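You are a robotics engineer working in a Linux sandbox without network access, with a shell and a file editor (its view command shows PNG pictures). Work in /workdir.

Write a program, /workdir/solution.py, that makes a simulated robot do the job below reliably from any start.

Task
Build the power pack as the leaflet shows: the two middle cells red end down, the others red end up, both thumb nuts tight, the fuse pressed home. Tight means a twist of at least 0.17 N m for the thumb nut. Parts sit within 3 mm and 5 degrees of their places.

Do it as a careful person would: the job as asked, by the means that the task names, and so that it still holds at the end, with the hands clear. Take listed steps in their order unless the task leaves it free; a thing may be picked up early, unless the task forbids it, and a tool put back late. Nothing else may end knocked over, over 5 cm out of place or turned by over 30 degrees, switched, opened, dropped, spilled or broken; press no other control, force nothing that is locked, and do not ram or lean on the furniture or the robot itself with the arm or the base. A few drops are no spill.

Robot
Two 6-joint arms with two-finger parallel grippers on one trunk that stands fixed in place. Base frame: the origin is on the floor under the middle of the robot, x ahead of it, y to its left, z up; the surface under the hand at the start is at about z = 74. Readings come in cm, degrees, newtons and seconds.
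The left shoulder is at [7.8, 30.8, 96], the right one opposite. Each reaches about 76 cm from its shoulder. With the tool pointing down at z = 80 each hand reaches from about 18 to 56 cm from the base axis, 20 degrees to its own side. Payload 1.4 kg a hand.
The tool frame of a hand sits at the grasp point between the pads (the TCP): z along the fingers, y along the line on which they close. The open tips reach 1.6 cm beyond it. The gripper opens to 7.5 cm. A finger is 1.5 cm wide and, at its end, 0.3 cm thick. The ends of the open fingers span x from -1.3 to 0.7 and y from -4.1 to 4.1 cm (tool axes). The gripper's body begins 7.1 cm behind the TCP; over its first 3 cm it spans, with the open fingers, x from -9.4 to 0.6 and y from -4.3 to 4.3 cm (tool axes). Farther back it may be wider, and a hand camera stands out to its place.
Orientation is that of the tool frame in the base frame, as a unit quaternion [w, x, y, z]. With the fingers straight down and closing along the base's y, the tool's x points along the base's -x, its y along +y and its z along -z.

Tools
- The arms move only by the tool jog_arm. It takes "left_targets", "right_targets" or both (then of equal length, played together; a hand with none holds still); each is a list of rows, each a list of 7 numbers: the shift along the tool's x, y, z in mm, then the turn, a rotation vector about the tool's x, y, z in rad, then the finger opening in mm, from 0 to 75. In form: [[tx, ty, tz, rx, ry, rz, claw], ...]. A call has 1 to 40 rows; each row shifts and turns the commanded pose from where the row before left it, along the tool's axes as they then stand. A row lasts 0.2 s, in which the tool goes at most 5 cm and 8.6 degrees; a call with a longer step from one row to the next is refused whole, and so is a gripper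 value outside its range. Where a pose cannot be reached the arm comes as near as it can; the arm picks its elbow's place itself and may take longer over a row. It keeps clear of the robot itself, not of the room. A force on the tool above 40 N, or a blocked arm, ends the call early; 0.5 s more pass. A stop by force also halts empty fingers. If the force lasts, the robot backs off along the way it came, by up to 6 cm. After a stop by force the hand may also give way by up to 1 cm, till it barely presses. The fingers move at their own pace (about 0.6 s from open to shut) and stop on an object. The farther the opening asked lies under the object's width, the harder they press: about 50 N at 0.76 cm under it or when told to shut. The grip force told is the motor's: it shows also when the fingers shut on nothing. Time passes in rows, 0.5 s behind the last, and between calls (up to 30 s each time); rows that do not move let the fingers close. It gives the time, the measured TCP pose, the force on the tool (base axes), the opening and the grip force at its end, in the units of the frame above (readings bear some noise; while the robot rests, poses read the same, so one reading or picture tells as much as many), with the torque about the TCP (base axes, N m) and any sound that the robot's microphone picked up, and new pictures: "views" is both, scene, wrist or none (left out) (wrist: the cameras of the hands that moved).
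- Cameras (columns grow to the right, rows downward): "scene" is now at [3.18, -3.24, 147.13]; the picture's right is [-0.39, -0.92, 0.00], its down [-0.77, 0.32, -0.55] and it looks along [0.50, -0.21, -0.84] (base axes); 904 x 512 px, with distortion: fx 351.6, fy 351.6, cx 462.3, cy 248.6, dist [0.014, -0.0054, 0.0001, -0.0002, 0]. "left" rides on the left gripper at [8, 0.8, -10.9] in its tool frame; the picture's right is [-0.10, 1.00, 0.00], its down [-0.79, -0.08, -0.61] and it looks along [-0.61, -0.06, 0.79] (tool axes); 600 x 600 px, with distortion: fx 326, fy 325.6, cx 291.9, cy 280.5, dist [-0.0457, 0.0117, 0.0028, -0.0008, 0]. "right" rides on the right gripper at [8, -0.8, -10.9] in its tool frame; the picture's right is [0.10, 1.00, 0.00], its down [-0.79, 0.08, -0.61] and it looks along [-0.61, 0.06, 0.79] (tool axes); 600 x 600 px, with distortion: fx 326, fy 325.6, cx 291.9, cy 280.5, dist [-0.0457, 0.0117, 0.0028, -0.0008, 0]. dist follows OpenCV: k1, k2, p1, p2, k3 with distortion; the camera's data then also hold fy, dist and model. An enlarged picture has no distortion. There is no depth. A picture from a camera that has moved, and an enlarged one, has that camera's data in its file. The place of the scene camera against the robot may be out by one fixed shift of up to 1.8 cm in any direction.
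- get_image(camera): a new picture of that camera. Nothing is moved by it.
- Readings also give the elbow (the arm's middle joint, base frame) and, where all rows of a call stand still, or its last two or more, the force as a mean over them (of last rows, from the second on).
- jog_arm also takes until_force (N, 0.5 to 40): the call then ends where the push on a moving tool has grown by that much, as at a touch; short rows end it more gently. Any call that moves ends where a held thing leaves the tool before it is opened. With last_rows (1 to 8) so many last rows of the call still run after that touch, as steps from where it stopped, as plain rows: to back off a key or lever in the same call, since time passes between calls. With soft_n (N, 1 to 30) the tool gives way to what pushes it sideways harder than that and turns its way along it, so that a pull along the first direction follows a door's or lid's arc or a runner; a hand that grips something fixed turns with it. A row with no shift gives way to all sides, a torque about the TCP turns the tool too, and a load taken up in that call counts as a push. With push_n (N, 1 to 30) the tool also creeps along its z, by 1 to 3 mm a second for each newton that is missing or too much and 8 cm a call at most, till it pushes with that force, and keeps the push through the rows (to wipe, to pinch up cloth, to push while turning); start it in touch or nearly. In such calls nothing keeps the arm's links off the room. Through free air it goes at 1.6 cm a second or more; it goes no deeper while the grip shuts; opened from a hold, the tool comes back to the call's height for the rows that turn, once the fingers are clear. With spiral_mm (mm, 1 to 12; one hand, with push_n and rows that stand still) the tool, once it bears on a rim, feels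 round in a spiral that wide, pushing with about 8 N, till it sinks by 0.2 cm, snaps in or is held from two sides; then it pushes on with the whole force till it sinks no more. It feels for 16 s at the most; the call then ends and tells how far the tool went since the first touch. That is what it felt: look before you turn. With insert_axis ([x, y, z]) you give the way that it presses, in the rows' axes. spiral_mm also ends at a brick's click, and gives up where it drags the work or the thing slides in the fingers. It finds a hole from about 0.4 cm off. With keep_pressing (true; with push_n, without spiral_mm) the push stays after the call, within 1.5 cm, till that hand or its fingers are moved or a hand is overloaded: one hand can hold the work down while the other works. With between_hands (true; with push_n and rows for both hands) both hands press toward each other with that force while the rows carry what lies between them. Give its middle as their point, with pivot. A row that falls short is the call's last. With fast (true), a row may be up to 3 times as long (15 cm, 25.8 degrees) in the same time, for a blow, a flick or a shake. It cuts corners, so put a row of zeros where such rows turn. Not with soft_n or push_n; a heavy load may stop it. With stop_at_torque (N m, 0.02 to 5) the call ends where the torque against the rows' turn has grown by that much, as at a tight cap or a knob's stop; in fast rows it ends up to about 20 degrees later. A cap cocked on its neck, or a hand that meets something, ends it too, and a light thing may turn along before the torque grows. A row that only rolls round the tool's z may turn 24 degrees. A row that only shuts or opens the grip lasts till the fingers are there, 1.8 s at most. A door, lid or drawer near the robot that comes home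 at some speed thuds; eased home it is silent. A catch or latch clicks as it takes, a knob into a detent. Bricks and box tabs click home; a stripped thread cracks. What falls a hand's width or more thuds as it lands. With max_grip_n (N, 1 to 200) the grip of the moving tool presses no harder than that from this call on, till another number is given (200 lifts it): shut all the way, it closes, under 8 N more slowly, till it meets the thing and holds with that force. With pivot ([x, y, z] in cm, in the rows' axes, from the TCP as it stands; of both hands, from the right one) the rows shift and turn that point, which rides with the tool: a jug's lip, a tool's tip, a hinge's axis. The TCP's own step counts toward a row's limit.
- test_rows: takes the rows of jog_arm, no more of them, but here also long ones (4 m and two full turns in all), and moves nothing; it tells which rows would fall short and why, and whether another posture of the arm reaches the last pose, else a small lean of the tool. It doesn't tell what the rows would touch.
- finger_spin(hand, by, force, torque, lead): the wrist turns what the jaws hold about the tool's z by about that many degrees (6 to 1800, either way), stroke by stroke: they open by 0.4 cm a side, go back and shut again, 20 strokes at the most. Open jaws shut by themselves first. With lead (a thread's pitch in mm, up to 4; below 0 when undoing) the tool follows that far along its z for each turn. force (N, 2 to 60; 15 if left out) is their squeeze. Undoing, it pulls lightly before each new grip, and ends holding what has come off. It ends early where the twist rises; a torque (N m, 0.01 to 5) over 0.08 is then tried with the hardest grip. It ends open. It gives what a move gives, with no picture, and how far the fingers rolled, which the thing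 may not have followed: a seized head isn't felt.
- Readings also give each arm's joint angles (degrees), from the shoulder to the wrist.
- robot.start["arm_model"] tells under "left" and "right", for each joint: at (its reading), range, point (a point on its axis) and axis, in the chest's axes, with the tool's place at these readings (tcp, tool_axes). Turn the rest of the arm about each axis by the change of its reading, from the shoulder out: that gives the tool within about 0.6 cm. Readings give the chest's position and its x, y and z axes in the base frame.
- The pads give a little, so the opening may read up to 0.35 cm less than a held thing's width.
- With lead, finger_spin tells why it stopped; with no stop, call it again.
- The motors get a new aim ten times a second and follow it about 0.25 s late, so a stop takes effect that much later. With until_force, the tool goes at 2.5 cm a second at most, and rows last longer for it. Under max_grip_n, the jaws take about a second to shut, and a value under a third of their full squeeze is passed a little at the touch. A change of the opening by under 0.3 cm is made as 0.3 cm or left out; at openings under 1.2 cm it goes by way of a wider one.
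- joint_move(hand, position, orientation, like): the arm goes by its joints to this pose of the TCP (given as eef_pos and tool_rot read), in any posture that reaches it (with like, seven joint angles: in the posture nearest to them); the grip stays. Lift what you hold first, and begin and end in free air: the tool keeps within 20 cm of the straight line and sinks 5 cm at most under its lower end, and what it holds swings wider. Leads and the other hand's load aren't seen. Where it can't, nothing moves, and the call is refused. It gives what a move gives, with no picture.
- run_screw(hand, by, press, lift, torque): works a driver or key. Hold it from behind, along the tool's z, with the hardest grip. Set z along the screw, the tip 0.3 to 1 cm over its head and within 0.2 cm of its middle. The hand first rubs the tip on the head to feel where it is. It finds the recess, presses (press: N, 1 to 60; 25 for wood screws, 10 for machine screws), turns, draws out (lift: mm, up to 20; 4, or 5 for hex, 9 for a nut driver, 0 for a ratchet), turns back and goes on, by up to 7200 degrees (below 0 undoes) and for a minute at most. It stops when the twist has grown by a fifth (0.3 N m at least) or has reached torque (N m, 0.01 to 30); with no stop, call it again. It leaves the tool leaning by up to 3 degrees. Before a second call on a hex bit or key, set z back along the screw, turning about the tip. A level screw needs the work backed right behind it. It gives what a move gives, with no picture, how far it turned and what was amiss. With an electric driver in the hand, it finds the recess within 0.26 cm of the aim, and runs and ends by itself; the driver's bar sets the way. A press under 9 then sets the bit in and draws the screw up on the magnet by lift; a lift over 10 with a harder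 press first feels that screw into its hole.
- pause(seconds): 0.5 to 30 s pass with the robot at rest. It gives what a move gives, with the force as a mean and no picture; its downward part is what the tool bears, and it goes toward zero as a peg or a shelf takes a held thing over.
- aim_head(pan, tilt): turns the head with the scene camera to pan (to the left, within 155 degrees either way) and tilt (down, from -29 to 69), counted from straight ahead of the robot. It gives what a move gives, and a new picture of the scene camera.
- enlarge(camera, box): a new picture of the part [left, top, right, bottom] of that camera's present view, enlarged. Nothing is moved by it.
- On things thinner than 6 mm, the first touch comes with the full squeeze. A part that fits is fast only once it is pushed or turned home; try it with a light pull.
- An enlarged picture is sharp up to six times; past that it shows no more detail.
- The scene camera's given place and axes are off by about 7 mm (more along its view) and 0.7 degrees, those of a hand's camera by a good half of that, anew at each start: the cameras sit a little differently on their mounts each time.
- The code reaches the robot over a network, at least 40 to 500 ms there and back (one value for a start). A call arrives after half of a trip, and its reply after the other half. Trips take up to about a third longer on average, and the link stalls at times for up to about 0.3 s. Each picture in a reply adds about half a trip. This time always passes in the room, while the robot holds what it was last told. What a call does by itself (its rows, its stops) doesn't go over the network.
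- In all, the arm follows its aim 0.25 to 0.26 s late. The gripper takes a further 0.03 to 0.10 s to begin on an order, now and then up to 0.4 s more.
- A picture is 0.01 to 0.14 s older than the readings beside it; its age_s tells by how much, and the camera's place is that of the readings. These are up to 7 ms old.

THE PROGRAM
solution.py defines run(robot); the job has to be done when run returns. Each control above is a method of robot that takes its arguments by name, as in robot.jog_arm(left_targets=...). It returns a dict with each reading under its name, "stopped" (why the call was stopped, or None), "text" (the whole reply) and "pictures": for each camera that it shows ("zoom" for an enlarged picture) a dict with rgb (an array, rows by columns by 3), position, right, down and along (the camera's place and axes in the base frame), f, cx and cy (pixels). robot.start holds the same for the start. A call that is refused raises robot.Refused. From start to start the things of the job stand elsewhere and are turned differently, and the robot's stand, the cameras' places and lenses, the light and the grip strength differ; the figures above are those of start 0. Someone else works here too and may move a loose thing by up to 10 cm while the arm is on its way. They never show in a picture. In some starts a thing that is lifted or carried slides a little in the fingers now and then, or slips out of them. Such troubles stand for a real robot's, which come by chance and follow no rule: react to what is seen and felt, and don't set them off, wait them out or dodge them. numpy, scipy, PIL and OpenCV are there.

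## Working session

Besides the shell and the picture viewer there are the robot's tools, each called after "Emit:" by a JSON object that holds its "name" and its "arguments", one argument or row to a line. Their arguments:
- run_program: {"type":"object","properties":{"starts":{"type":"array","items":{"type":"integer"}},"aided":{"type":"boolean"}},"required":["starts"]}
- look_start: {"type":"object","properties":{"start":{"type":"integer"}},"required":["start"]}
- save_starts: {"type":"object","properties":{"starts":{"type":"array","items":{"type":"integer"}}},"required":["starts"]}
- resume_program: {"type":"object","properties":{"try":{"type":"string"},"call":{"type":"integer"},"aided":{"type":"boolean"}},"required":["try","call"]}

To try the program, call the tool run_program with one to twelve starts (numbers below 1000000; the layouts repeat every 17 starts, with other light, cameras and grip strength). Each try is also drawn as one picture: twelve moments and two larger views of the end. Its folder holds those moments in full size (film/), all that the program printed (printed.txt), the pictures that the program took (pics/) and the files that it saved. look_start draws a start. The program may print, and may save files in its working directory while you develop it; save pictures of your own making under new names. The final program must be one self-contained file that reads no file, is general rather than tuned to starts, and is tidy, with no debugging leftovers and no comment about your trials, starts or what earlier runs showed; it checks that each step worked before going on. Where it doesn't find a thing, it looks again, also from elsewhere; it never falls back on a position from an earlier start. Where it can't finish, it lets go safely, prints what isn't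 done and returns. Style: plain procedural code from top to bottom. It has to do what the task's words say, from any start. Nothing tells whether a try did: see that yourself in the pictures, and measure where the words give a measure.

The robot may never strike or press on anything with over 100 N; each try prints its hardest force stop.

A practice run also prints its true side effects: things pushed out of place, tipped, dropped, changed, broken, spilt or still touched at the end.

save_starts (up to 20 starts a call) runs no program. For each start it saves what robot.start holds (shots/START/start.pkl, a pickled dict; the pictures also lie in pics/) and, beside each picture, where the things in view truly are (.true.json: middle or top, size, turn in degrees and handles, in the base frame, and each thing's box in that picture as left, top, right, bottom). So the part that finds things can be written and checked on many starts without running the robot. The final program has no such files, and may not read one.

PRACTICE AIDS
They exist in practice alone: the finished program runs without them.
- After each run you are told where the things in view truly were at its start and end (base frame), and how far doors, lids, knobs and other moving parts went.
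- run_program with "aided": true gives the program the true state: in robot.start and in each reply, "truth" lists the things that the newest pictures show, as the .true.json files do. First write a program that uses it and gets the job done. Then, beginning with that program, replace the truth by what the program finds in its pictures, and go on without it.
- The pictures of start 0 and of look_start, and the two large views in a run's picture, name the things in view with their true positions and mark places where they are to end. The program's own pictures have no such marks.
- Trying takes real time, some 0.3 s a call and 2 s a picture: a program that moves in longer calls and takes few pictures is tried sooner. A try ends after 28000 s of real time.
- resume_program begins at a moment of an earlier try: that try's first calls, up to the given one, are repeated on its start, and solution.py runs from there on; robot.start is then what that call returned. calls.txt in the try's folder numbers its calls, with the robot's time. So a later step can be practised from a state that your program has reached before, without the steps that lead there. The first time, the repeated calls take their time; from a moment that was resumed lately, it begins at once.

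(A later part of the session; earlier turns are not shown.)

```bash
cd /workdir/dev; cat src/g_scene.py
```

```text
# ----------------------------------------------------------------------------- the view from the head

BENCH = np.array([(x, y, TABLE) for x in (16, 45, 74) for y in (-58, 36)] + [(72, 0, TABLE + 30)])
GAZES = [dict(pan=-8, tilt=52), dict(pan=2, tilt=46), dict(pan=-18, tilt=57)]


def overview(robot, gaze):
    """One sharp picture of the bench, pieced together from enlargements of the head's view."""
    wide = robot.aim_head(**gaze)["pictures"]["scene"]
    height, width = wide["rgb"].shape[:2]
    uv = project(wide, move_points(inv(camera_frame(wide)), BENCH))
    low, high = np.maximum(uv.min(0), 0), np.minimum(uv.max(0), (width, height))
    zoom, tile = 3, (high - low) / 2
    f, centre = zoom * wide["f"], zoom * (np.array([wide["cx"], wide["cy"]]) - low)
    size = tuple((zoom * (high - low)).astype(int).tolist())
    total, weight = np.zeros(size[::-1] + (3,), np.float32), np.full(size[::-1] + (1,), 1e-6, np.float32)
    for corner in itertools.product((0, 1), repeat=2):
        box = np.r_[low + tile * corner - 6, low + tile * corner + tile + 6].clip(0, (width, height) * 2)
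        piece = robot.enlarge(camera="scene", box=box.astype(int).tolist())["pictures"]["zoom"]
        k = f / piece["f"]
        M = np.array([(k, 0, centre[0] - k * piece["cx"]), (0, k, centre[1] - k * piece["cy"])])
        layers = cv2.warpAffine(np.dstack([piece["rgb"], np.ones(piece["rgb"].shape[:2])]).astype(np.float32), M, size)
        total, weight = total + layers[..., :3], weight + layers[..., 3:]
    return dict(wide, rgb=total / weight, f=f, cx=centre[0], cy=centre[1])


# ----------------------------------------------------------------------------- finding things
# A thing is a dict with its kind and its pose. For each kind: its shape, the turn about z after which it is the
# same again, and the ways it may lie on the table, each with the solid whose colour gives it away.

def lying(solid, R=None, height=0.0):
    return dict(solid=solid, pose=pose(R, (0, 0, height)))


KINDS = {
    "base": dict(shape=BASE, period=360, ways=[lying(BASE[2])]),
    "leaflet": dict(shape=LEAFLET, period=360, ways=[]),
    "rest": dict(shape=REST, period=360, ways=[lying(REST[0])]),
    "holder": dict(shape=HOLDER, period=180, ways=[lying(HOLDER[1])]),
    "frame": dict(shape=FRAME, period=180, ways=[lying(FRAME[1])]),
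    "board": dict(shape=BOARD, period=360, ways=[lying(BOARD[0], rx(roll), 0.5) for roll in (0, -30, 30)]),
    "wide cap": dict(shape=WIDE, period=180, ways=[lying(WIDE[0])]),
    "narrow cap": dict(shape=NARROW, period=180, ways=[lying(NARROW[0])]),
    "fuse": dict(shape=FUSE, period=180, ways=[lying(FUSE[0], rx(90), 0.45)]),
    "cell": dict(shape=CELL, period=0, ways=[lying(CELL[1], height=0.2), lying(CELL[0], ry(90), 0.92)]),
    "nut": dict(shape=NUT, period=0, ways=[lying(NUT[0]), lying(NUT[0], rx(35), 0.35), lying(NUT[0], rz(45) @ rx(35), 0.35)]),
}
COUNTS = {"board": 1, "rest": 1, "wide cap": 1, "narrow cap": 1, "cell": 6, "holder": 1, "frame": 1, "fuse": 1, "nut": 2}
FIXTURES = ["rest", "holder"]
PARTS = [kind for kind in COUNTS if kind not in FIXTURES]
SUPPORT = {"cell": "holder", "holder": "cell", "board": "rest", "rest": "board"}
MAP_CORNER, MAP_SIZE, MAP_SCALE = np.array([14.0, -64.0]), (272, 432), 4


def shape_of(thing):
    return KINDS[thing["kind"]]["shape"]


def middle_of(thing):
    corners = corners_of(shape_of(thing), thing["pose"])
    return (corners.min(0) + corners.max(0)) / 2


def plan_view(picture, height):
    """The picture as a map of the level plane at this height over the table."""
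    x, y = np.meshgrid(*(np.arange(n) / MAP_SCALE + c for n, c in zip(MAP_SIZE, MAP_CORNER)))
    uv = project(picture, move_points(inv(picture["frame"]), np.dstack([x, y, np.full(x.shape, TABLE + height)])))
    return sample(picture["image"], uv) * in_picture(picture, uv)[..., None]


def footprint(corners, mask=None):
    """Marks on a map the ground below these corners."""
    mask = np.zeros(MAP_SIZE[::-1], np.uint8) if mask is None else mask
    outline = cv2.convexHull(((corners[:, :2] - MAP_CORNER) * MAP_SCALE).round().astype(np.int32))
    return cv2.fillConvexPoly(mask, outline, 1)


def lightness(view):
    light = view.mean(2)
    return light / (np.median(light[light > 0]) if light.any() else 1.0)


def bare_ground(picture):
    """A map of where the picture shows an even grey, as of the bare table."""
    view = plan_view(picture, 0)
    light = cv2.GaussianBlur(lightness(view), (0, 0), 0.8)
    slope = np.hypot(*np.gradient(np.log(light + 0.1)))
    return ((likeness(view)[..., COLOURS.index("grey")] > 0.9) & (light > 0.6) & (slope < 0.035)).astype(np.uint8)


def largest_patch(mask):
    _, labels, stats, _ = cv2.connectedComponentsWithStats(cv2.morphologyEx(mask, cv2.MORPH_OPEN, np.ones((7, 7))))
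    return (labels == 1 + stats[1:, cv2.CC_STAT_AREA].argmax()).astype(np.uint8)


def without_holes(mask, area):
    """A map with those of its holes filled that are smaller than an area."""
    _, labels, stats, _ = cv2.connectedComponentsWithStats(1 - mask, connectivity=4)
    return mask | (stats[labels, cv2.CC_STAT_AREA] < area * MAP_SCALE ** 2)


def table_top(picture):
    """A map of the ground behind the table's front edge."""
    patch = largest_patch(bare_ground(picture))
    return np.maximum.accumulate(np.broadcast_to(patch.max(0), patch.shape), axis=1)


def image_on_table(picture, thing):
    """The places on the table that lie behind a thing's corners, as the camera sees them."""
    eye = picture["frame"][:3, 3]
    rays = corners_of([s for s in shape_of(thing) if s["colour"] != "none"], thing["pose"]) - eye
    return eye + rays * (TABLE - eye[2]) / rays[:, 2:]


def colour_peaks(picture, way, ground, count):
    """The poses on this ground at which a patch of colour best fills the outline of a way's solid."""
    solid = way["solid"]
    corners, colour = move_points(way["pose"], solid["corners"]), solid["colour"]
    centre = corners.mean(0)
    view = plan_view(picture, (centre[2] + corners[:, 2].max()) / 2)
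    amount, light = likeness(view)[..., COLOURS.index(colour)] * ground, lightness(view)
    known = np.ones_like(light)
    if colour == "black":
        amount *= np.clip((0.6 - light) / 0.1, 0, 1) * (light > 0)
    if colour == "white":
        known = (amount * (light > 0.45)).astype(np.float32)
        amount = np.log(light + 0.01) / 0.3

    def mean_under(kernel):
        share = cv2.filter2D(known, -1, kernel / kernel.sum())
        return cv2.filter2D((amount * known).astype(np.float32), -1, kernel / kernel.sum()) / np.maximum(share, 0.01), share

    half, yaws, answers = int((solid["radius"] + 1.2) * MAP_SCALE), range(0, 180, 10), []
    for yaw in yaws:
        outline = (((corners - centre) @ rz(yaw).T)[:, :2] * MAP_SCALE + half).round().astype(np.int32)
        inside = cv2.fillConvexPoly(np.zeros((2 * half + 1,) * 2, np.float32), cv2.convexHull(outline), 1)
        around = cv2.dilate(inside, np.ones((9, 9)))
        for x, y, r in solid["holes"] if colour == "white" else ():
            cv2.circle(inside, (rz(yaw)[:2, :2] @ (x, y) * MAP_SCALE + half).round().astype(int).tolist(), int(r * MAP_SCALE), 0, -1)
        (within, seen), (beyond, seen_around) = mean_under(inside), mean_under(around - inside)
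        answers.append((within - beyond) * seen * seen_around)
    best, turn = np.max(answers, 0), np.argmax(answers, 0)
    rows, columns = np.nonzero((best == cv2.dilate(best, np.ones((7, 7)))) & (best > 0.12) & (ground > 0))
    return [(np.r_[MAP_CORNER + np.array([columns[k], rows[k]]) / MAP_SCALE, TABLE], yaws[turn[rows[k], columns[k]]],
             pose(p=-centre * (1, 1, 0)) @ way["pose"]) for k in np.argsort(-best[rows, columns])[:count]]


def in_sight(picture, T, radius, things):
    """The solids, in the camera's frame, that are seen in about the same direction as a ball at T."""
    view = inv(picture["frame"])
    centre = (view @ T)[:3, 3]
    solids = []
    for s in [s for thing in things for s in placed(shape_of(thing), view @ thing["pose"])]:
        middle = move_points(s["frame"], s["middle"])
        apart = np.linalg.norm(unit(middle) - unit(centre))
        if apart < s["radius"] / np.linalg.norm(middle) + radius / np.linalg.norm(centre):
            solids.append(s)
    return solids + placed(ROBOT_PLATE, view) + picture.get("own", [])


def fit(picture, shape, T, about, spread, others, reaches=(0.6, 0.25)):
    """Refines a pose in the robot's frame, which may be off by spread along and about the axes of the frame about."""
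    local, expected = inv(about) @ T, inv(picture["frame"]) @ about
    A = expected
    for reach in reaches:
        A, score, count = refine(picture, placed(shape, local), A, expected, spread, others, reach)
    return rigid(picture["frame"] @ A @ local), score * min(1.0, count / 25)


def track(picture, shape, T, turns, reach, things, spread, axes=np.eye(3), slack=0.25):
    """Finds a shape near pose T, shifted within the xy plane of the axes and turned about their z.

    Gives its pose and its score."""
    view, corners = inv(picture["frame"]), corners_of(shape, np.eye(4))
    middle = (corners.min(0) + corners.max(0)) / 2
    about = pose(axes, move_points(T, middle))
    others = in_sight(picture, about, np.linalg.norm(corners - middle, axis=1).max() + reach, things)
    starts = [view @ about @ pose(rz(turn)) @ inv(about) @ T for turn in turns]
    best = (T, 0.0)
    for _, A in search(picture, shape, starts, grid(reach, slack) @ (view[:3, :3] @ axes).T, others, slack, 4):
        A = picture["frame"] @ A
        found = fit(picture, shape, A, pose(axes, move_points(A, middle)), spread, others, (2.5 * slack, 0.25))
        best = max(best, found, key=lambda f: f[1])
        if best[1] > 0.85:
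            break
    return best


def leeway(kind):
    """How far the height and tilt of a part on the table may differ from what is expected."""
    return {"board": (1, 1, 0.6, 8, 8, 8), "cell": (1, 1, 0.2, 0.7, 0.7, 8)}.get(kind, (1, 1, 0.1, 0.7, 0.7, 8))


def spot(picture, kind, things, table, count=1, spread=None, least=0.58):
    """Looks on the table for up to count more things of a kind, apart from those known. Gives their poses."""
    taken = np.zeros(MAP_SIZE[::-1], np.uint8)
    for thing in things:
        if thing["kind"] != SUPPORT.get(kind) and thing["pose"][2, 3] < TABLE + 4:
            footprint(corners_of(shape_of(thing), thing["pose"]), taken)
    found = []
    for way in KINDS[kind]["ways"]:
        if sum(score > 0.8 for _, score in found) >= count:
            break
        turns = [turn + more for turn in (0, 90, 180, 270) for more in (-14, -7, 0, 7, 14)]
        if way["pose"][2, 2] ** 2 > 0.99:
            turns = [turn for turn in turns if turn < KINDS[kind]["period"] - 20] or [0]
        for place, yaw, T in colour_peaks(picture, way, table * (1 - taken), count + 5):
            if sum(score > 0.8 for _, score in found) >= count:
                break
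            reach, slack = (4.5, 0.4) if way["solid"]["radius"] > 5 else (1.2, 0.25)
            found.append(track(picture, KINDS[kind]["shape"], pose(rz(yaw), place) @ T, turns, reach, things,
                               spread or leeway(kind), slack=slack))
            found.sort(key=lambda f: -f[1])
            places = [middle_of(dict(kind=kind, pose=T)) for T, _ in found]
            found = [f for k, f in enumerate(found) if all(np.linalg.norm(places[k] - p) > 1.6 for p in places[:k])]
    return [T for T, score in found if score > least and is_vacant(kind, T, things)][:count]


def is_vacant(kind, T, things):
    """Whether no known thing fills the place where a thing of a kind is seen."""
    middle = middle_of(dict(kind=kind, pose=T))[None]
    return all(outside(body_at(thing["kind"], thing["pose"]), middle) > 0 for thing in things if thing["kind"] != SUPPORT.get(kind))


def level(T):
    """A pose that stands flat on the table below T."""
    return pose(rz(np.degrees(np.arctan2(T[1, 0], T[0, 0]))), (T[0, 3], T[1, 3], TABLE))


def chart_bench(bench, picture):
    """Finds the leaflet, the table top and all things on it, and notes where the table is bare."""
    things, table = bench["things"], table_top(picture)
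    T, score = track(picture, LEAFLET, pose(p=things[0]["pose"][:3, 3] + (12, 0, 0)), range(-12, 13, 4), 22, things,
                     (2, 2, 0.1, 0.5, 0.5, 4), slack=0.7)
    if score > 0.5:
        things.append(dict(kind="leaflet", pose=T))
        table *= 1 - cv2.dilate(footprint(image_on_table(picture, things[-1])), np.ones((3, 3)))
    bench["table"] = table
    find_missing(bench, picture, COUNTS)
    bare = bare_ground(picture)
    for thing in things:
        shade = np.r_[image_on_table(picture, thing), corners_of(shape_of(thing), thing["pose"])]
        bare |= cv2.dilate(footprint(shade), np.ones((17, 17))) * (thing["kind"] != "leaflet")
    bench["bare"] = without_holes(largest_patch(cv2.medianBlur(bare, 7) * table), 2)


def lack(bench, kind):
    """How many things of a kind are not known."""
    return COUNTS[kind] - sum(thing["kind"] == kind for thing in bench["things"])


def find_missing(bench, picture, kinds):
    """Looks in a picture for the things of these kinds that are not known yet, as they would lie on the table."""
    for kind in kinds:
        if lack(bench, kind):
            found = spot(picture, kind, bench["things"], bench["table"], lack(bench, kind))
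            bench["things"] += [dict(kind=kind, pose=T) for T in found]


# ----------------------------------------------------------------------------- finding what has fallen
# A part that has slipped out of the fingers may lie in any attitude, and on top of other things.

def bright_solids(kind):
    shape = KINDS[kind]["shape"]
    return [s for s in shape if s["colour"] in HUES] or shape


def sketch_of(picture, kind, things):
    """A coarse copy of a picture. For each pixel it has the likeness to the colours, the ray, the distance to the known things,
    and how odd it is: 1 where it shows a colour of a part though no known thing has that there, nil where one has, else below nil."""
    zoom, view = 5 * (picture["frame"][2, 3] - TABLE) / picture["f"], inv(picture["frame"])
    image = cv2.resize(picture["image"], None, fx=zoom, fy=zoom, interpolation=cv2.INTER_AREA)
    sketch = dict(frame=picture["frame"], looks=likeness(image), f=zoom * picture["f"],
                  cx=zoom * (picture["cx"] + 0.5) - 0.5, cy=zoom * (picture["cy"] + 0.5) - 0.5)
    sketch["rays"] = rays_of(sketch, np.indices(image.shape[:2]).transpose(1, 2, 0)[..., ::-1])
    solids = [dict(s, colour="print" if thing["kind"] == "leaflet" else s["colour"])
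              for thing in things for s in placed(shape_of(thing), view @ thing["pose"])] + picture["own"]
    sketch["depth"], which = cast(solids, sketch["rays"])

    def expected(*colours):
        return np.array([s["colour"] in colours for s in solids] + ["table" in colours], np.uint8)[which].reshape(image.shape[:2])

    sketch["odd"] = np.full(image.shape[:2], -0.6, np.float32)
    for colour in {"orange" if s["colour"] == "copper" else s["colour"] for s in bright_solids(kind)} - {"none"}:
        shown = sketch["looks"][..., COLOURS.index(colour)] > 0.5
        if colour == "white":
            ground = np.float32(shown * expected("table") * (lightness(image) > 0.6) + 1e-3)
            contrast = image.mean(2) * cv2.blur(ground, (45, 45)) / cv2.blur(ground * image.mean(2), (45, 45))
            shown &= contrast > np.where(cv2.erode(expected(*HUES, "black"), np.ones((3, 3))), 0.8, 1.09)
        foreign = 1 - cv2.dilate(expected(colour, "print", *AKIN.get(colour, ())), np.ones((3, 3)))
        sketch["odd"][shown] = np.maximum(sketch["odd"], foreign)[shown]
    return dict(sketch, patches=cv2.connectedComponents((sketch["odd"] > 0).astype(np.uint8))[1].ravel())


def rays_of(picture, uv):
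    return unit(np.c_[(np.reshape(uv, (-1, 2)) - (picture["cx"], picture["cy"])) / picture["f"], np.ones(np.size(uv) // 2)])


def on_ray(picture, uv, height):
    """The place at this height that a picture shows at a pixel."""
    eye, ray = picture["frame"][:3, 3], picture["frame"][:3, :3] @ rays_of(picture, uv)[0]
    return eye + ray * (height - eye[2]) / min(ray[2], -1e-3)


def odd_places(picture, kind, things, table):
    """Where the odd patches of a part's colours would lie if they were low over the table, the largest first."""
    sketch = sketch_of(picture, kind, things)
    patches = cv2.morphologyEx((sketch["odd"] > 0).astype(np.uint8), cv2.MORPH_OPEN, np.ones((3, 3)))
    _, _, stats, centres = cv2.connectedComponentsWithStats(cv2.dilate(patches, np.ones((5, 5))))
    places = [on_ray(sketch, centres[k], TABLE + 2) for k in 1 + np.argsort(-stats[1:, cv2.CC_STAT_AREA])]
    return [p for p in places if on_map(table, p) and np.linalg.norm(p - picture["frame"][:3, 3]) < 50]


def attitudes(kind):
    """Rotations that cover all the ways in which a part can be turned."""
    period = KINDS[kind]["period"]
    apart = 22.5 if period else 11.25
    tilts = [rz(side) @ rx(tilt) @ rz(-side) for tilt in np.arange(0, 181, apart)
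             for side in np.linspace(0, 360, max(round(360 * np.sin(np.radians(tilt)) / apart), 1), endpoint=False)]
    return [R @ rz(turn) for R in tilts for turn in range(0, period or 1, 15)]


def likely_poses(sketch, kind, place):
    """The poses of a part, in about the direction of a place, whose outlines best take in the odd colours."""
    view, corners = inv(sketch["frame"]), corners_of(bright_solids(kind), np.eye(4))
    middle, pixel = corners.mean(0), project(sketch, move_points(view, place))
    reach = int(2.5 * np.ptp(corners, axis=0).max()) + 4
    odd = cv2.copyMakeBorder(sketch["odd"], *[100] * 4, cv2.BORDER_CONSTANT, value=-0.1)
    poses = []
    for clearance in (0, 1.2, 2.6, 5, 7.1, 8.4):
        options = []
        for R in attitudes(kind):
            height = TABLE + clearance - ((corners - middle) @ R[2]).min()
            T = pose(R, on_ray(sketch, pixel, height) - R @ middle)
            outline = cv2.convexHull(project(sketch, move_points(view @ T, corners)).round().astype(np.int32) + 100)
            left, top, width, depth = cv2.boundingRect(outline)
            window = odd[max(top - reach, 0):top + depth + reach, max(left - reach, 0):left + width + reach]
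            if window.shape == (depth + 2 * reach, width + 2 * reach):
                inside = cv2.fillConvexPoly(np.zeros((depth, width), np.float32), outline - np.int32((left, top)), 1)
                _, best, _, at = cv2.minMaxLoc(cv2.matchTemplate(window, inside, cv2.TM_CCORR))
                options.append((best, pose(R, on_ray(sketch, pixel + np.subtract(at, reach), height) - R @ middle)))
        poses += [T for _, T in sorted(options, key=lambda option: -option[0])[:60]]
    return poses


def agreement(sketch, kind, T):
    """How well a part at T, as far as the known things leave it in sight, accounts for the colours there; from 0 to 1."""
    own, odd = placed(KINDS[kind]["shape"], inv(sketch["frame"]) @ T), sketch["odd"].ravel()
    near, which = cast(own, sketch["rays"])
    seen = near < sketch["depth"] + 0.3
    colours = np.array([COLOURS.index(s["colour"]) for s in own])[which[seen]]
    match = sketch["looks"].reshape(len(odd), -1)[seen, colours] * np.interp(odd[seen], (-0.6, 0, 1), (0.5, 0.7, 1))
    match[colours == COLOURS.index("none")] = 0.5
    patch = np.isin(sketch["patches"], sketch["patches"][(which >= 0) & (odd > 0)])
    return match.sum() / max((seen | patch).sum(), 0.35 * (which >= 0).sum(), 1)


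def climb(sketch, kind, T):
    """Shifts and turns a part from T, in ever smaller steps, for as long as it agrees better with a sketch."""
    best, middle = agreement(sketch, kind, T), pose(p=middle_of(dict(kind=kind, pose=np.eye(4))))
    for size in (1, 1, 0.6, 0.6, 0.3):
        for step in size * np.diag([0.5, 0.5, 0.5, 0.14, 0.14, 0.14]):
            for A in (nudge(T @ middle, way * step) @ inv(middle) for way in (1, -1)):
                best, T = max((best, T), (agreement(sketch, kind, A), A), key=lambda option: option[0])
    return T


def fit_freely(picture, kind, T, others):
    return fit(picture, KINDS[kind]["shape"], T, pose(p=middle_of(dict(kind=kind, pose=T))), (1, 1, 1.5, 12, 12, 12), others, (0.8, 0.4, 0.2))


def twins(kind, T):
    """The other poses in which a part has much the same outline as at T."""
    middle = pose(p=corners_of(bright_solids(kind)[:1 + (kind == "cell")], np.eye(4)).mean(0))
    return [T @ middle @ pose(R) @ inv(middle) for R in (rx(180), ry(180), rz(180))[:3 if KINDS[kind]["period"] == 360 else 1]]


def true_side(picture, kind, T, things):
    """A part's pose T, or a twin of it that a picture bears out better. The frame's holes are chamfered on its underside."""
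    if kind == "frame":
        top, bottom = sorted([T] + twins(kind, T), key=lambda A: A[:3, 2] @ (A - picture["frame"])[:3, 3])
        rings = np.array([[(*point, 0.8) for at in SOCKETS for point in outline_disc(r, at)] for r in (1.06, 1.3)])
        near, far = sample(picture["image"], project(picture, move_points(inv(picture["frame"]) @ top, rings))).sum(-1) + 1
        return bottom if np.median(near / far) < 0.94 else top
    sketch, others, merits = sketch_of(picture, kind, things), in_sight(picture, T, 10, things), []
    fits = [fit_freely(picture, kind, A, others) for A in [T] + twins(kind, T)]
    for A, score in fits:
        detail = len(contour(KINDS[kind]["shape"], inv(picture["frame"]) @ A, others)[0])
        merits.append(score * agreement(sketch, kind, A) * detail ** 0.3)
    return fits[np.argmax(merits)][0] if max(merits) > (1.03 if kind == "nut" else 1.1) * merits[0] else T


def seek(picture, kind, things, place, guesses=()):
    """Finds a part in about the direction of a place, however it lies, but rather near some guesses. Gives its pose and its score."""
    sketch, starts, found = sketch_of(picture, kind, things), [], [(0.0, None, 0.0)]
    others, around = in_sight(picture, pose(p=place), 10, things), [body_at(thing["kind"], thing["pose"]) for thing in things]
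    for T in sorted(likely_poses(sketch, kind, place), key=lambda T: -agreement(sketch, kind, T)):
        if len(starts) < 14 and all((abs(difference(A, T)) > (1.5, 1.5, 1.5, 0.3, 0.3, 0.3)).any() for A in starts):
            starts.append(T)
    for favour, T in [(1.2, T) for T in guesses] + [(1.0, climb(sketch, kind, T)) for T in starts]:
        T, score = fit_freely(picture, kind, T, others)
        body, score = body_at(kind, T), score * min(agreement(sketch, kind, T) + 0.3, 1)
        if -1 < body["low"][2] - TABLE and min(body["low"][2] - TABLE, gap(body, around)) < 1 and is_vacant(
                kind, T, [thing for thing in things if thing["kind"] == kind]):
            found.append((score * (favour if score > 0.68 else 1), T, score))
    _, T, score = max(found, key=lambda option: option[0])
    return true_side(picture, kind, T, things) if score > 0.6 else T, score
```

```bash
cd /workdir/dev; cat src/h_plan.py
```

```text
# ----------------------------------------------------------------------------- grips

def grips(R, floor, width, leans, flips=(0,), final=False):
    """Ways to hold a part. R has z toward the hand and y along the closing; the fingertips end at the point floor.

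    Each grip gives the tool's pose in the part's frame."""
    ways = []
    for flip, lean in itertools.product(flips, leans):
        hand = pointing(flip, lean)
        lowest = min((hand @ (x, 0, TIP))[2] for x in FINGER[0][1:3])
        tool_pose = pose(R, floor) @ pose(hand, (-(hand @ (0, 0, TIP - 0.3))[0], 0, -lowest))
        ways.append(dict(tool=tool_pose, up=R[:, 2], width=width, lean=lean, final=final and -15 < lean < 35,
                         cost=(abs(lean - 4) / 25) ** 2, doubt=0.0))
    return ways


LEANS = (0, 10, 20, 30, 40, -10, -20, -30)
UPRIGHT, ACROSS, OVERTURNED = np.eye(3), rz(90), rx(180)
GRIPS = {
    "base": [dict(g, up=-g["tool"][:3, 2]) for x, y in POSTS
             for g in grips(UPRIGHT, (x, y, 3.3), 1.12, (10, 20, 30, 40), range(30, 390, 60))],
    "cell": grips(UPRIGHT, (0, 0, 4.7), 1.84, LEANS, final=True) + grips(OVERTURNED, (0, 0, 1.8), 1.84, LEANS, final=True)
            + [g for z in (1.4, 5.1, 3.25) for g in grips(ry(90), (-0.8, 0, z), 1.84, (0, 20, 40, -20), (0, 180))]
            + grips(ry(90) @ ACROSS, (-0.5, 0, 3.25), 6.5, (10, 25, 40), (0, 180)),
    "frame": grips(UPRIGHT, (0, 0, 0), 5.94, LEANS, final=True)
             + [g for x in (-3.5, 3.5) for g in grips(OVERTURNED, (x, 0, 0.8), 5.94, LEANS)],
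    "wide cap": grips(UPRIGHT, (0, 0, 0.15), 5.9, LEANS, final=True) + grips(ACROSS, (0, 0, 0.15), 5.2, LEANS)
                + grips(OVERTURNED @ ACROSS, (0, 0, 1.05), 5.2, LEANS) + grips(OVERTURNED, (0, 0, 1.05), 5.9, LEANS),
    "narrow cap": grips(UPRIGHT, (0, 0, 0.15), 5.9, LEANS, final=True) + grips(ACROSS, (0, 0, 0.15), 2.5, LEANS)
                  + grips(OVERTURNED @ ACROSS, (0, 0, 1.05), 2.5, LEANS) + grips(OVERTURNED, (0, 0, 1.05), 5.9, LEANS),
    "board": grips(UPRIGHT, (0, 0, 1.85), 1.17, LEANS, (0, 180), True)
             + grips(ACROSS, (0, 0, 1.8), 3.38, LEANS, (0, 180), True) + grips(OVERTURNED, (0, 0, 1.95), 4.97, LEANS, (0, 180)),
    "nut": [dict(g, cost=g["cost"] + min(abs(g["lean"]) / 50, 0.4)) for g in grips(UPRIGHT, (0, 0, 0.25), 2.38, LEANS, final=True)]
           + grips(OVERTURNED, (0, 0, 1.27), 2.38, LEANS)
           + [dict(g, cost=g["cost"] + 2) for g in grips(rx(55) @ ACROSS, (0, 0.5, 0.55), 2.38, (0, 15, -15), (0, 180))],
    "fuse": grips(rx(-90) @ ACROSS, (0, -0.45, 2.0), 2.88, LEANS, (0, 180))
            + grips(UPRIGHT, (0, 0, 2.0), 0.9, (0, 10, 20), final=True),
}
for ways in GRIPS.values():
    for number, way in enumerate(ways):
        way["name"] = number
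PLAY = 1.4


def likenesses(kind, T, step=15):
    """The poses at which a part is the same as at T."""
    return [T @ pose(rz(turn)) for turn in range(0, 360, KINDS[kind]["period"] or step)]


# ----------------------------------------------------------------------------- planning

ROBOT_BODY = moved(body_of(ROBOT_PLATE), np.eye(4))


@functools.lru_cache(None)
def kind_body(kind):
    return body_of([s for s in KINDS[kind]["shape"] if np.ptp(s["corners"][:, 2]) > 0.05])


def body_at(kind, T):
    return moved(kind_body(kind), T)


def other_arm(bench, arm):
    return bench["arms"][arm is bench["arms"][0]]


def without(things, skip):
    return [thing for thing in things if not any(thing is other for other in skip)]


def standing(bench, but=()):
    """The known things that are in no hand, but these."""
    return without(bench["things"], list(but) + [arm["held"] for arm in bench["arms"]])


def obstacles(bench, but=()):
    return [body_at(thing["kind"], thing["pose"]) for thing in standing(bench, but)] + [ROBOT_BODY]


def hand_at(T, opening):
    return moved(hand_body(round(min(opening, 7.5), 1)), T)


def arm_bodies(arm, T):
    """The hand at pose T and what it holds."""
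    bodies = [hand_at(T, max(arm["width"], arm["claw"]))]
    return bodies + ([body_at(arm["held"]["kind"], T @ arm["hold"])] if arm["held"] else [])


def strain(margin):
    """The cost of coming within so many degrees of a joint's limit."""
    return 4 / (min(margin, 25) + 2)


def stance(hand, kind, T, grip, around, play=PLAY, rise=3.5, near=None):
    """The best pose for a hand on a part at T with a grip, its fingers open by play; or None.

    Gives its cost, the part's pose that fits the grip, and the tool's pose. Near a pose already chosen, less room will do.
    A part that lies on top of something may be taken less deep."""
    options, least_margin, least_space = [], *((3, 0.15) if near is None else (0, 0.02))
    bottom = move_points(T, kind_body(kind)["points"])[:, 2].min()
    for A, shy in itertools.product(likenesses(kind, T), (0, 0.35)[:1 + (bottom > TABLE + 0.5 and play == PLAY)]):
        up = A[:3, :3] @ grip["up"]
        A = lifted(A, shy, up)
        if up[2] > 0.68 and room(hand, A @ grip["tool"]) > least_margin:
            margin = min(room(hand, lifted(A @ grip["tool"], height, up)) for height in (0, rise))
            change = 0 if near is None else np.linalg.norm(difference(near, A @ grip["tool"])[3:])
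            cost = grip["cost"] + grip["doubt"] + strain(margin) + change + 3 * shy
            options += [(cost, A, up)] if margin > least_margin and change < 0.7 else []
    best, floor = None, min(TABLE, bottom) - 0.15
    for cost, A, up in sorted(options, key=lambda option: option[0]):
        if best and cost >= best["cost"]:
            break
        body = hand_at(A @ grip["tool"], grip["width"] + play)
        space = gap(body, around, 1.2) if body["low"][2] > floor else 0
        if space > least_space and gap(moved(body, pose(p=rise * up)), around, 1.0) > least_space:
            cost += 0.25 / space
            if not best or cost < best["cost"]:
                best = dict(cost=cost, hand=hand, grip=grip, part=A, tool=A @ grip["tool"], up=up)
    return best


@functools.lru_cache(None)
def meetings(kind, giver, give, take):
    """The easiest poses at which a part can pass from one hand's grip to the other's. The grips are told by name."""
    give, take, taker = GRIPS[kind][give], GRIPS[kind][take], OTHER[giver]
    holding, options = hand_at(give["tool"], give["width"] + 0.8), []
    turns = [turn for turn in likenesses(kind, np.eye(4), 30)
             if all(gap(hand_at(pose(p=back * turn[:3, :3] @ take["up"]) @ turn @ take["tool"], take["width"] + PLAY),
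                        [holding], 1) > 0.45 for back in (0, 1.5, 3))]
    for x, swing, dip, roll in itertools.product((34, 39), (-30, -10, 10, 30), (-10, 5, 20, 40), range(0, 360, 30)):
        A = pose(rz(swing + 90 * SIDE[taker]) @ ry(90 + dip) @ rz(roll), (x, 0, TABLE + 16))
        margin = room(giver, A)
        for turn in turns if margin > 8 else ():
            T = A @ inv(give["tool"])
            options.append((min(margin, room(taker, T @ turn @ take["tool"])), T, turn))
    return sorted((option for option in options if option[0] > 8), key=lambda option: -option[0])[:12]


def meeting(kind, giver, give, take, around):
    """Where two hands can pass a part from the grip give to the grip take, or None."""
    for _, T, turn in meetings(kind, giver, give["name"], take["name"]):
        for lift in (-3, 0, 3, 6, 9):
            P = pose(p=lift * UP) @ T
            back = pose(p=3 * (P @ turn)[:3, :3] @ take["up"])
            poses = [(giver, P @ give["tool"])] + [(OTHER[giver], A @ P @ turn @ take["tool"]) for A in (np.eye(4), back)]
            margin = min(room(hand, A) for hand, A in poses)
            if margin > 7 and all(body["low"][2] > TABLE + 3 and gap(body, around) > 2.5
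                                  for body in (hand_at(A, 5) for _, A in poses)):
                return dict(part=P, turn=turn, take=take, cost=3 * strain(margin))
    return None


def onward(job, hand, grip):
    """How a part gets to its seat from a grip of a hand: by this hand, or passed to the other. None if neither."""
    key = (hand, grip["name"])
    if key not in job["ways"]:
        way = next((s for s in job["seatings"] if s["hand"] == hand and s["grip"] is grip), None)
        takers = [s for s in job["seatings"] if s["hand"] != hand and s["grip"]["up"] @ grip["up"] < 0.5]
        for seating in takers if not way else ():
            if not way or 3.3 + seating["cost"] < way["cost"]:
                place = meeting(job["kind"], hand, grip, seating["grip"], job["around"])
                if place and (not way or 3 + seating["cost"] + place["cost"] < way["cost"]):
                    way = dict(cost=3 + seating["cost"] + place["cost"], meeting=place)
        job["ways"][key] = way
    return job["ways"][key]


def make_job(bench, kind, goal, rise, gone=()):
    """What is to be planned for a part that belongs at goal, once some things are gone: all ways to hold it there, the best first."""
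    around = obstacles(bench, gone)
    seatings = [stance(hand, kind, goal, grip, around, 0.6, rise) for hand in SIDE for grip in GRIPS[kind] if grip["final"]]
    return dict(kind=kind, around=around, ways={}, seatings=sorted(filter(None, seatings), key=lambda s: s["cost"]))


def best_pick(kind, T, around, job=None, hands=SIDE):
    """The best way to pick up a part at T, with what follows for the job counted in; or None."""
    picks = filter(None, (stance(hand, kind, T, grip, around) for hand in hands for grip in GRIPS[kind]))
    best = None
    for pick in sorted(picks, key=lambda p: p["cost"]):
        if best and pick["cost"] >= best["total"]:
            break
        way = job and onward(job, pick["hand"], pick["grip"])
        pick.update(total=pick["cost"] + (way["cost"] if way else 8 if job else 0), leads_on=bool(way))
        best = min(best or pick, pick, key=lambda p: p["total"])
    return best


def distance_from(mask):
    return cv2.distanceTransform(1 - mask, cv2.DIST_L2, 5) / MAP_SCALE


def free_ground(bench, part):
    """A map of how far each place on the table is from anything but this part, in cm."""
    taken = 1 - bench["bare"]
    for thing in standing(bench, [part]):
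        footprint(corners_of(shape_of(thing), thing["pose"]), taken)
    taken[:, :int((20 - MAP_CORNER[0]) * MAP_SCALE)] = 1
    return distance_from(taken)


def on_map(chart, points):
    index = ((np.asarray(points)[..., :2] - MAP_CORNER) * MAP_SCALE).round().astype(int).clip(0, np.subtract(MAP_SIZE, 1))
    return chart[index[..., 1], index[..., 0]]


# The room that a part is given on the table, from other things and from the ground that is reserved for the base.
ROOMY, SCANT, ANYWHERE = (1.8, 3.8), (1.2, 0.7), (0.7, -np.inf)


def resting_place(bench, part, hand, grip, job, margins):
    """Where a hand can put a part down: near by, with room around it, and so that the job can go on from there."""
    kind, around = part["kind"], obstacles(bench, [part])
    free = np.minimum(free_ground(bench, part) - margins[0], distance_from(bench["reserved"]) - margins[1])
    ways = [way["pose"][:3, :3] @ rz(turn) for way in KINDS[kind]["ways"] for turn in (0, 180)] + [UPRIGHT, OVERTURNED]
    flat = max(ways, key=lambda R: (R @ grip["up"])[2].round(2))
    points = kind_body(kind)["points"] @ flat.T
    offset = np.r_[-(points.min(0) + points.max(0))[:2] / 2, TABLE - points[:, 2].min()]
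    places = np.array(list(itertools.product(np.arange(24, 62), np.arange(-50, 42), [0])))
    places = places[on_map(free, places) > np.ptp(points, axis=0)[:2].min() / 2]
    reaches = {side: np.hypot(places[:, 0] - 6, places[:, 1] - 30 * SIDE[side]) for side in SIDE}
    costs = (np.hypot(*(places - part["pose"][:3, 3])[:, :2].T) / 40 + np.maximum(reaches[hand] - 44, 0) / 4
             + np.maximum(reaches[OTHER[hand]] - 44, 0) / (8 if job and not onward(job, hand, grip) else 60)
             + 4 / np.clip(on_map(free, places) + 1.8, 0.1, 8))
    best, tried = None, []
    for k in np.argsort(costs):
        if len(tried) == 10 or (best and best["leads_on"] and len(tried) > 1):
            break
        if any(np.linalg.norm(places[k] - p) < 5 for p in tried):
            continue
        yaws = [yaw for yaw in range(0, 360 if KINDS[kind]["period"] or flat[2, 2] ** 2 < 0.9 else 1, 15)
                if on_map(free, (points[::5] + offset) @ rz(yaw).T + places[k]).min() > 0]
        tried += [places[k]] * bool(yaws)
        puts = [stance(hand, kind, pose(rz(yaw), places[k]) @ pose(flat, offset), grip, around) for yaw in yaws]
        for put in sorted(filter(None, puts), key=lambda s: s["cost"])[::1 if job else 99]:
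            again = best_pick(kind, put["part"], around, job)
            if again:
                put.update(total=costs[k] + put["cost"] + again["total"], leads_on=again["leads_on"] or not job)
                best = min(best or put, put, key=lambda s: s["total"])
    return best


def best_rest(bench, part, hand, grip, job, choices=(ROOMY, SCANT, ANYWHERE)):
    """A resting place with as much room as can be had, but above all one from which the job can go on; or None."""
    best = None
    for rank, margins in enumerate(choices):
        put = None if best and (best["leads_on"] or margins is ANYWHERE) else resting_place(bench, part, hand, grip, job, margins)
        if put and (not best or put["leads_on"]):
            best = dict(put, total=put["total"] + 2 * rank)
    return best


def tips_on(R, point):
    """The tool's pose with the shut fingertips on a point."""
    return pose(R, point) @ pose(p=(-0.1, 0, -TIP))


def plan_drag(bench, part, limit):
    """A shift over the table after which a part can be picked up at a cost under limit, and a hand's pose on top of it.

    As a last resort, it is a push from behind that may topple the part."""
    kind, T, around, free = part["kind"], part["pose"], obstacles(bench, [part]), free_ground(bench, part)
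    body, options = body_at(kind, T), []
    for shift in (length * level(T)[:3, :3] @ rz(turn)[:, 0] for length in (3, 5, 8, 12) for turn in range(0, 360, 30)):
        untried = all(unit(shift) @ way < 0.6 for way in part.get("drawn", []))
        if untried and on_map(free, body["points"] + shift).min() > 0.6 and all(
                gap(moved(body, pose(p=share * shift)), around, 1) > min(gap(body, around, 1), 0.6) - 0.1 for share in (0.15, 0.4, 0.7)):
            pick = best_pick(kind, pose(p=shift) @ T, around)
            cost = pick["total"] if pick else 50 + np.ptp(body["points"] @ unit(shift))
            options += [(cost + np.linalg.norm(shift) / 10, shift)] if cost < limit else []
    plumb = np.linspace(np.r_[middle_of(part)[:2], body["high"][2]], middle_of(part), 12)
    top = next((point for point in plumb if outside(body, point[None]) < 0.05), plumb[-1])
    for cost, shift in sorted(options, key=lambda option: option[0])[:4]:
        touches, behind = [], (cost > 50) * unit(shift) * (np.ptp(body["points"] @ unit(shift)) / 2 + 0.9)
        for hand, yaw, lean, sway in itertools.product(SIDE, range(0, 360, 30), (15, 35, -5), (0, -15, 15)):
            A = tips_on(rz(yaw) @ rx(sway) @ pointing(0, lean), top - behind)
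            poses = [pose(p=place + height * UP) @ A for place in (0, shift) for height in (0, 2.5)]
            margin = min(room(hand, P) for P in poses)
            space = min(gap(hand_at(P, 0), around, 2) for P in poses) if margin > 4 else 0
            touches += [(strain(margin) + 1 / space + (abs(lean - 15) + abs(sway)) / 50, hand, A)] if space > 0.3 else []
        if touches:
            return (*min(touches, key=lambda touch: touch[0])[1:], shift)
    return None


def raised(hand, q, height):
    """Joint angles near q with the tool at no less than this height, drawn in as far as the reach asks."""
    T = forward(hand, q)
    inward = unit(np.array([6 - T[0, 3], 30 * SIDE[hand] - T[1, 3], 0]))
    for pull in range(0, 16, 2):
        A = pose(p=max(height - T[2, 3], 0) * UP + pull * inward) @ T
        if room(hand, A) > 1:
            return inverse(hand, A)
    return q + (0, -max(height - T[2, 3], 0), 0, 0, 0, 0)


def backed(hand, q, distance):
    """Joint angles with the tool drawn back along its fingers, by this distance or as far as it reaches."""
    poses = [forward(hand, q) @ pose(p=-back * UP) for back in np.linspace(distance, 0, 4)]
    return next((inverse(hand, T) for T in poses if room(hand, T) > 1), q)


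def detours(hand, start, goal):
    """The corners, in joint angles, of ways from start to goal: over the top, by the parking place, and round about."""
    for back, home in ((0, ()), (0, (park_pose(hand),)), (8, ())):
        a, b = (backed(hand, q, back) for q in (start, goal))
        for height in (0, 16, 24) if home else (0, 8, 12, 16, 20, 25, 30):
            yield start, a, raised(hand, a, TABLE + height), *home, raised(hand, b, TABLE + height), b, goal
    for swerve in np.random.default_rng(0).normal(0, 22, (150, 6)):
        by = np.clip((a + b) / 2 + swerve, LOW + 9, HIGH - 9)
        if forward(hand, by)[2, 3] > TABLE + 16 and forward(hand, by)[0, 3] > 18:
            yield start, a, by, b, goal


def route(bench, arm, goal):
    """Joint angles along a way to the joint angles goal that keeps the hand and its load off everything."""
    hand, other = arm["hand"], other_arm(bench, arm)
    around = obstacles(bench) + arm_bodies(other, tool(other))

    def clearance(T):
        return min(min(gap(body, around), body["low"][2] - TABLE) for body in arm_bodies(arm, T))

    ends = [(T[:3, 3], clearance(T)) for T in (tool(arm), forward(hand, goal))]
    best = (-np.inf, None)
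    for tried, corners in enumerate(map(np.array, detours(hand, arm["q"], goal))):
        for _ in range(2):
            cut = np.stack([0.8 * corners[:-1] + 0.2 * corners[1:], 0.2 * corners[:-1] + 0.8 * corners[1:]], 1)
            corners = np.r_[corners[:1], cut.reshape(-1, 6), corners[-1:]]
        path = [q for a, b in zip(corners, corners[1:]) if abs(a - b).max() > 1e-6 for q in between(a, b)] or [goal]
        spare = 0.0
        for q in path:
            T = forward(hand, q)
            needed = min(2.4, *(room_there - 0.2 + 0.25 * np.linalg.norm(T[:3, 3] - place) for place, room_there in ends))
            spare = min(spare, clearance(T) - needed)
            if spare < best[0]:
                break
        best = max(best, (spare, path), key=lambda option: option[0])
        if best[0] >= (0 if tried < 16 else -0.7):
            break
    need(best[0] > -1.6, "there is no free way for the %s hand" % hand)
    return best[1]
```

```bash
cd /workdir/dev; cat src/i_hand.py
```

```text
# ----------------------------------------------------------------------------- moving about

def move(arm, path, speed, **options):
    stopped = drive(arm, paced(arm, path, speed), **options)
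    need(not stopped, "the %s hand was stopped: %s" % (arm["hand"], stopped))


def glide(arm, T, speed=8.0, **options):
    """Moves the tool along a straight line."""
    path = straight(arm["hand"], tool(arm), T)
    need(path, "a move leaves the %s arm's reach" % arm["hand"])
    move(arm, path, speed, **options)


def fly(bench, arm, q):
    """Goes to these joint angles by a free way. An arm that has been missing its aim takes it afresh."""
    if abs(arm["sag"]).max() > 0.4:
        renew_aim(arm)
    move(arm, route(bench, arm, q), 24)
    if abs(arm["sag"]).max() > 0.4:
        renew_aim(arm)


def park(bench, arm):
    if abs(arm["q"] - park_pose(arm["hand"])).max() > 4:
        fly(bench, arm, park_pose(arm["hand"]))


def travel(bench, arm, T, alone=True):
    """Takes a hand to a pose through free air, by itself unless the other hand is to stay."""
    need(room(arm["hand"], T) > -1, "a place is out of the %s arm's reach" % arm["hand"])
    if alone:
        park(bench, other_arm(bench, arm))
    fly(bench, arm, inverse(arm["hand"], T))


def lift(arm, height, up=UP, speed=7.0):
    """Lifts the tool along up, by height or as far as the arm reaches."""
    poses = [lifted(tool(arm), share * height, up) for share in (1, 0.85, 0.7, 0.55, 0.4)]
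    glide(arm, next((T for T in poses if inverse(arm["hand"], T) is not None), poses[0]), speed)


# ----------------------------------------------------------------------------- close looks

def company(bench, but=()):
    """All known things but these, with the poses of the held ones brought up to date."""
    for arm in bench["arms"]:
        if arm["held"]:
            arm["held"]["pose"] = tool(arm) @ arm["hold"]
    return without(bench["things"], but)


def forget(bench, thing):
    bench["things"] = without(bench["things"], [thing])
    bench["last_seen"][thing["kind"]] = middle_of(thing)


def close_look(bench, arm, things, margin):
    """A picture of these things from a hand, in which the other hand is known to be in the way."""
    company(bench)
    picture = look(arm, np.concatenate([corners_of(shape_of(thing), thing["pose"]) for thing in things]), margin)
    other = other_arm(bench, arm)
    if np.linalg.norm(tool(other)[:3, 3] - tool(arm)[:3, 3]) < 25:
        picture["own"] += placed(hand_outline(round(other["width"], 1)), inv(picture["frame"]) @ tool(other))
    return picture


def locate(bench, picture, thing, reach):
    """Finds a thing on the table again, within reach of where it was. Tells whether it is there."""
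    kind, rest = thing["kind"], company(bench, [thing])
    turns = (0, -7, 7) if KINDS[kind]["period"] or thing["pose"][2, 2] ** 2 < 0.9 else (0,)
    spread = np.maximum(leeway(kind), (1, 1, 0.2, 5, 5, 8) if thing.get("askew") else (1, 1, 0.3, 1.2, 1.2, 1))
    T, score = track(picture, shape_of(thing), thing["pose"], turns, reach, rest, spread, slack=0.2)
    found = [T] * (score > 0.55)
    if kind == "nut" and 0.3 < score < 0.8:  # it may have tipped onto its rim
        found += spot(picture, kind, rest, footprint(corners_of(NUT, T)), least=max(score + 0.12, 0.7))
    thing["pose"] = found[-1] if found else thing["pose"]
    return bool(found)


def find_again(bench, part, picture, reach):
    if not locate(bench, picture, part, reach):
        forget(bench, part)
        raise Trouble("the %s is not where it was" % part["kind"])


def see_hold(bench, arm, picture, margin=0.05):
    """Measures how a part lies between the fingers. A new pose must fit better than the last by margin.

    Tells whether the part is seen."""
    part, hand = arm["held"], tool(arm)
    shape, T, rest = shape_of(part), hand @ arm["hold"], company(bench, [part])
    others = in_sight(picture, T, 8, rest)
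    best = (T, fit(picture, shape, T, hand, (1e-3,) * 6, others, (0.1,))[1] + margin)
    if best[1] < 1:
        best = max(best, fit(picture, shape, T, hand, (0.2, 0.15, 0.2, 1, 2.5, 1), others, (0.4, 0.2)), key=lambda f: f[1])
    if best[1] < 0.75:
        slid, score = track(picture, shape, T, (0, -8, 8, -16, 16), 1.5, rest, (0.5, 0.5, 0.15, 1, 1, 6),
                            hand[:3, :3] @ rx(90), 0.15)
        best = max(best, (slid, score - 0.08), key=lambda f: f[1])
    if best[1] > 0.4:
        arm["hold"] = inv(hand) @ best[0]
    return best[1] > 0.4


def check_hold(bench, arm, picture=None, margin=0.05):
    picture = picture or close_look(bench, arm, [arm["held"]], 1.5)
    need(see_hold(bench, arm, picture, margin), "the %s is not seen between the fingers" % arm["held"]["kind"])


def mounted(bench):
    """The parts that sit on the base."""
    return [thing for thing in bench["things"] if "seat" in thing]


def set_base(bench, T):
    bench["base"]["pose"] = T
    for thing in mounted(bench):
        thing["pose"] = T @ thing["seat"]


def pack(bench):
    return [bench["base"]] + mounted(bench)


def strays(bench):
    """The loose parts that lie on the base or lean over it."""
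    back, size = inv(bench["base"]["pose"]), BASE[0]["corners"].max(0)[:2] - 0.3
    return [part for part in standing(bench, pack(bench))
            if part.get("askew") and (abs(body_at(part["kind"], back @ part["pose"])["points"][:, :2]) < size).all(1).any()]


def pack_shape(bench):
    return BASE + [s for thing in mounted(bench) for s in placed(shape_of(thing), thing["seat"])]


def see_pack(bench, picture, reach=0.0):
    """Measures the pose of the base with all that sits on it: afresh within reach, or else with care from the last."""
    T, shape, rest = bench["base"]["pose"], pack_shape(bench), company(bench, pack(bench))
    found, score = fit(picture, shape, T, T @ pose(p=5 * UP), (0.2, 0.2, 0.15, 0.5, 0.5, 0.8) if not reach
                       else (0.6, 0.6, 0.4, 1.5, 1.5, 3), in_sight(picture, T, 11, rest), (max(reach / 4, 0.3), 0.2))
    if score < 0.7 and reach:
        found, score = max((found, score), track(picture, shape, T, (0, -6, 6), reach, rest, (1, 1, 0.4, 1.5, 1.5, 5)),
                           key=lambda f: f[1])
    need(score >= (0.5 if reach else 0.35), "the base is not where it was")
    if score >= 0.5:
        set_base(bench, found)


# ----------------------------------------------------------------------------- picking up and putting down

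def grasp(arm, part, grip, T, up, rise):
    """Comes onto a part along up, to tool pose T, and shuts the fingers on it."""
    miss, close, rough = np.zeros(6), (0.25, 0.35, 0.25), (0.6, 0.7, 0.45)
    for height, lead, slack in ((rise, 0, close), (2.0, 0, rough), (2.0, 0.7, rough)):
        above = lifted(T, height, up)
        if np.linalg.norm(np.cross(tool(arm)[:3, 3] - above[:3, 3], up)) > 0.25 or height < rise:
            glide(arm, above)
        glide(arm, nudge(T, lead * miss.clip(-0.7, 0.7)), 6, free=False)
        miss = difference(tool(arm), T)
        if (abs(miss[:3]) < slack).all():
            break
    else:
        raise Trouble("the fingers do not get round the %s" % part["kind"])
    set_fingers(arm, 0)
    if not -0.45 < arm["width"] - grip["width"] < 0.25:
        set_fingers(arm, grip["width"] + PLAY)
        lift(arm, rise, up)
        raise Trouble("the fingers did not shut on the %s" % part["kind"])
    offset = difference(tool(arm), T) * (1, 0, 1, 0, 1, 0)
    part.update({flag: False for flag in ("askew", "fallen") if flag in part})
    arm.update(held=part, grip=grip, hold=nudge(np.eye(4), offset) @ inv(grip["tool"]))


def release(arm, up, rise, play=PLAY):
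    """Opens the fingers and draws them off along up."""
    arm["held"] = None
    set_fingers(arm, arm["grip"]["width"] + play)
    lift(arm, rise, up)


def pick_up(bench, part, plan):
    """Picks up a part as planned, unless a close look at it and at what is next to it shows no room for the fingers."""
    arm, grip, kind = bench["arms"][plan["hand"] == "left"], plan["grip"], part["kind"]
    arm["claw"] = min(grip["width"] + PLAY, 7.5)
    bench["tried"].append(grip)
    travel(bench, arm, lifted(plan["tool"], 3.5, plan["up"]))
    near = [thing for thing in standing(bench, [part] + pack(bench)) if thing["kind"] != "leaflet"
            and gap(hand_at(plan["tool"], arm["claw"]), [body_at(thing["kind"], thing["pose"])]) < 1.5]
    picture = close_look(bench, arm, [part], 3.5)
    find_again(bench, part, picture, 2.0)
    if "fallen" in part:
        part["pose"] = true_side(picture, kind, part["pose"], company(bench, [part]))
    for thing in near:
        locate(bench, picture, thing, 1.2)
    fresh = stance(arm["hand"], kind, part["pose"], grip, obstacles(bench, [part]), near=plan["tool"])
    if not fresh:
        grip["doubt"] += 0.6
        return
    grasp(arm, part, grip, fresh["tool"], fresh["up"], 3.5)
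    lift(arm, 4.5 if part["pose"][2, 3] > TABLE + 4 else 3.0)
    check_hold(bench, arm, margin=-0.05)


def put_down(bench, arm, job=None):
    """Sets what a hand holds on a free spot of the table."""
    company(bench)
    part, put = arm["held"], best_rest(bench, arm["held"], arm["hand"], arm["grip"], job)
    need(put, "there is no place to put the %s down" % part["kind"])
    travel(bench, arm, lifted(put["part"], 2.0) @ inv(arm["hold"]))
    see_hold(bench, arm, close_look(bench, arm, [part], 1.5))
    glide(arm, lifted(put["part"], -0.25) @ inv(arm["hold"]), 4, free=False)
    part["pose"] = pose(put["part"][:3, :3], (tool(arm) @ arm["hold"])[:3, 3])
    release(arm, UP, 3.5)


def drag(bench, part, hand, T, shift):
    """Draws a part out into the open, with the shut fingertips on top of it. One that lies on the base may take that along."""
    arm, before, on_base = bench["arms"][hand == "left"], middle_of(part), not without([part], strays(bench))
    arm["claw"] = 3.0
    travel(bench, arm, lifted(T, 2.5))
    find_again(bench, part, close_look(bench, arm, [part], 3.5), 2.0)
    T = pose(p=(middle_of(part) - before) * (1, 1, 0)) @ T
    set_fingers(arm, 0)
    glide(arm, lifted(T, 0.8))
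    glide(arm, lifted(T, -0.2), 3, free=False)
    glide(arm, lifted(pose(p=shift) @ T, -0.2), 3, free=False, press=3)
    lift(arm, 7.5 if on_base else 2.5)
    set_fingers(arm, 3.0)
    part["pose"] = pose(p=0.7 * shift) @ part["pose"]
    if on_base:
        part.setdefault("drawn", []).append(unit(shift))
        see_pack(bench, close_look(bench, arm, [bench["base"]], np.linalg.norm(shift)), np.linalg.norm(shift))
    find_again(bench, part, close_look(bench, arm, [part], 4.5), 0.7 * np.linalg.norm(shift) + 0.5)


def hand_over(bench, giver, place):
    """Passes a part to the other hand, which takes it from another side."""
    taker, part, take = other_arm(bench, giver), giver["held"], place["take"]
    bench["tried"].append(take)
    travel(bench, giver, place["part"] @ inv(giver["hold"]))
    check_hold(bench, giver)
    taker["claw"] = take["width"] + PLAY
    T = tool(giver) @ giver["hold"] @ place["turn"]
    travel(bench, taker, T @ lifted(take["tool"], 3.5, take["up"]), alone=False)
    picture = close_look(bench, taker, [part], 2.5)
    T, score = track(picture, shape_of(part), T, (0,), 1.5, [], (0.6, 0.6, 0.3, 0.5, 0.5, 0.5), picture["frame"][:3, :3], 0.15)
    need(score > 0.5, "the %s hand does not see the %s that it is to take" % (taker["hand"], part["kind"]))
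    grasp(taker, part, take, T @ take["tool"], T[:3, :3] @ take["up"], 3.5)
    release(giver, (tool(giver) @ giver["hold"])[:3, :3] @ giver["grip"]["up"], 4.0)
    park(bench, giver)
```

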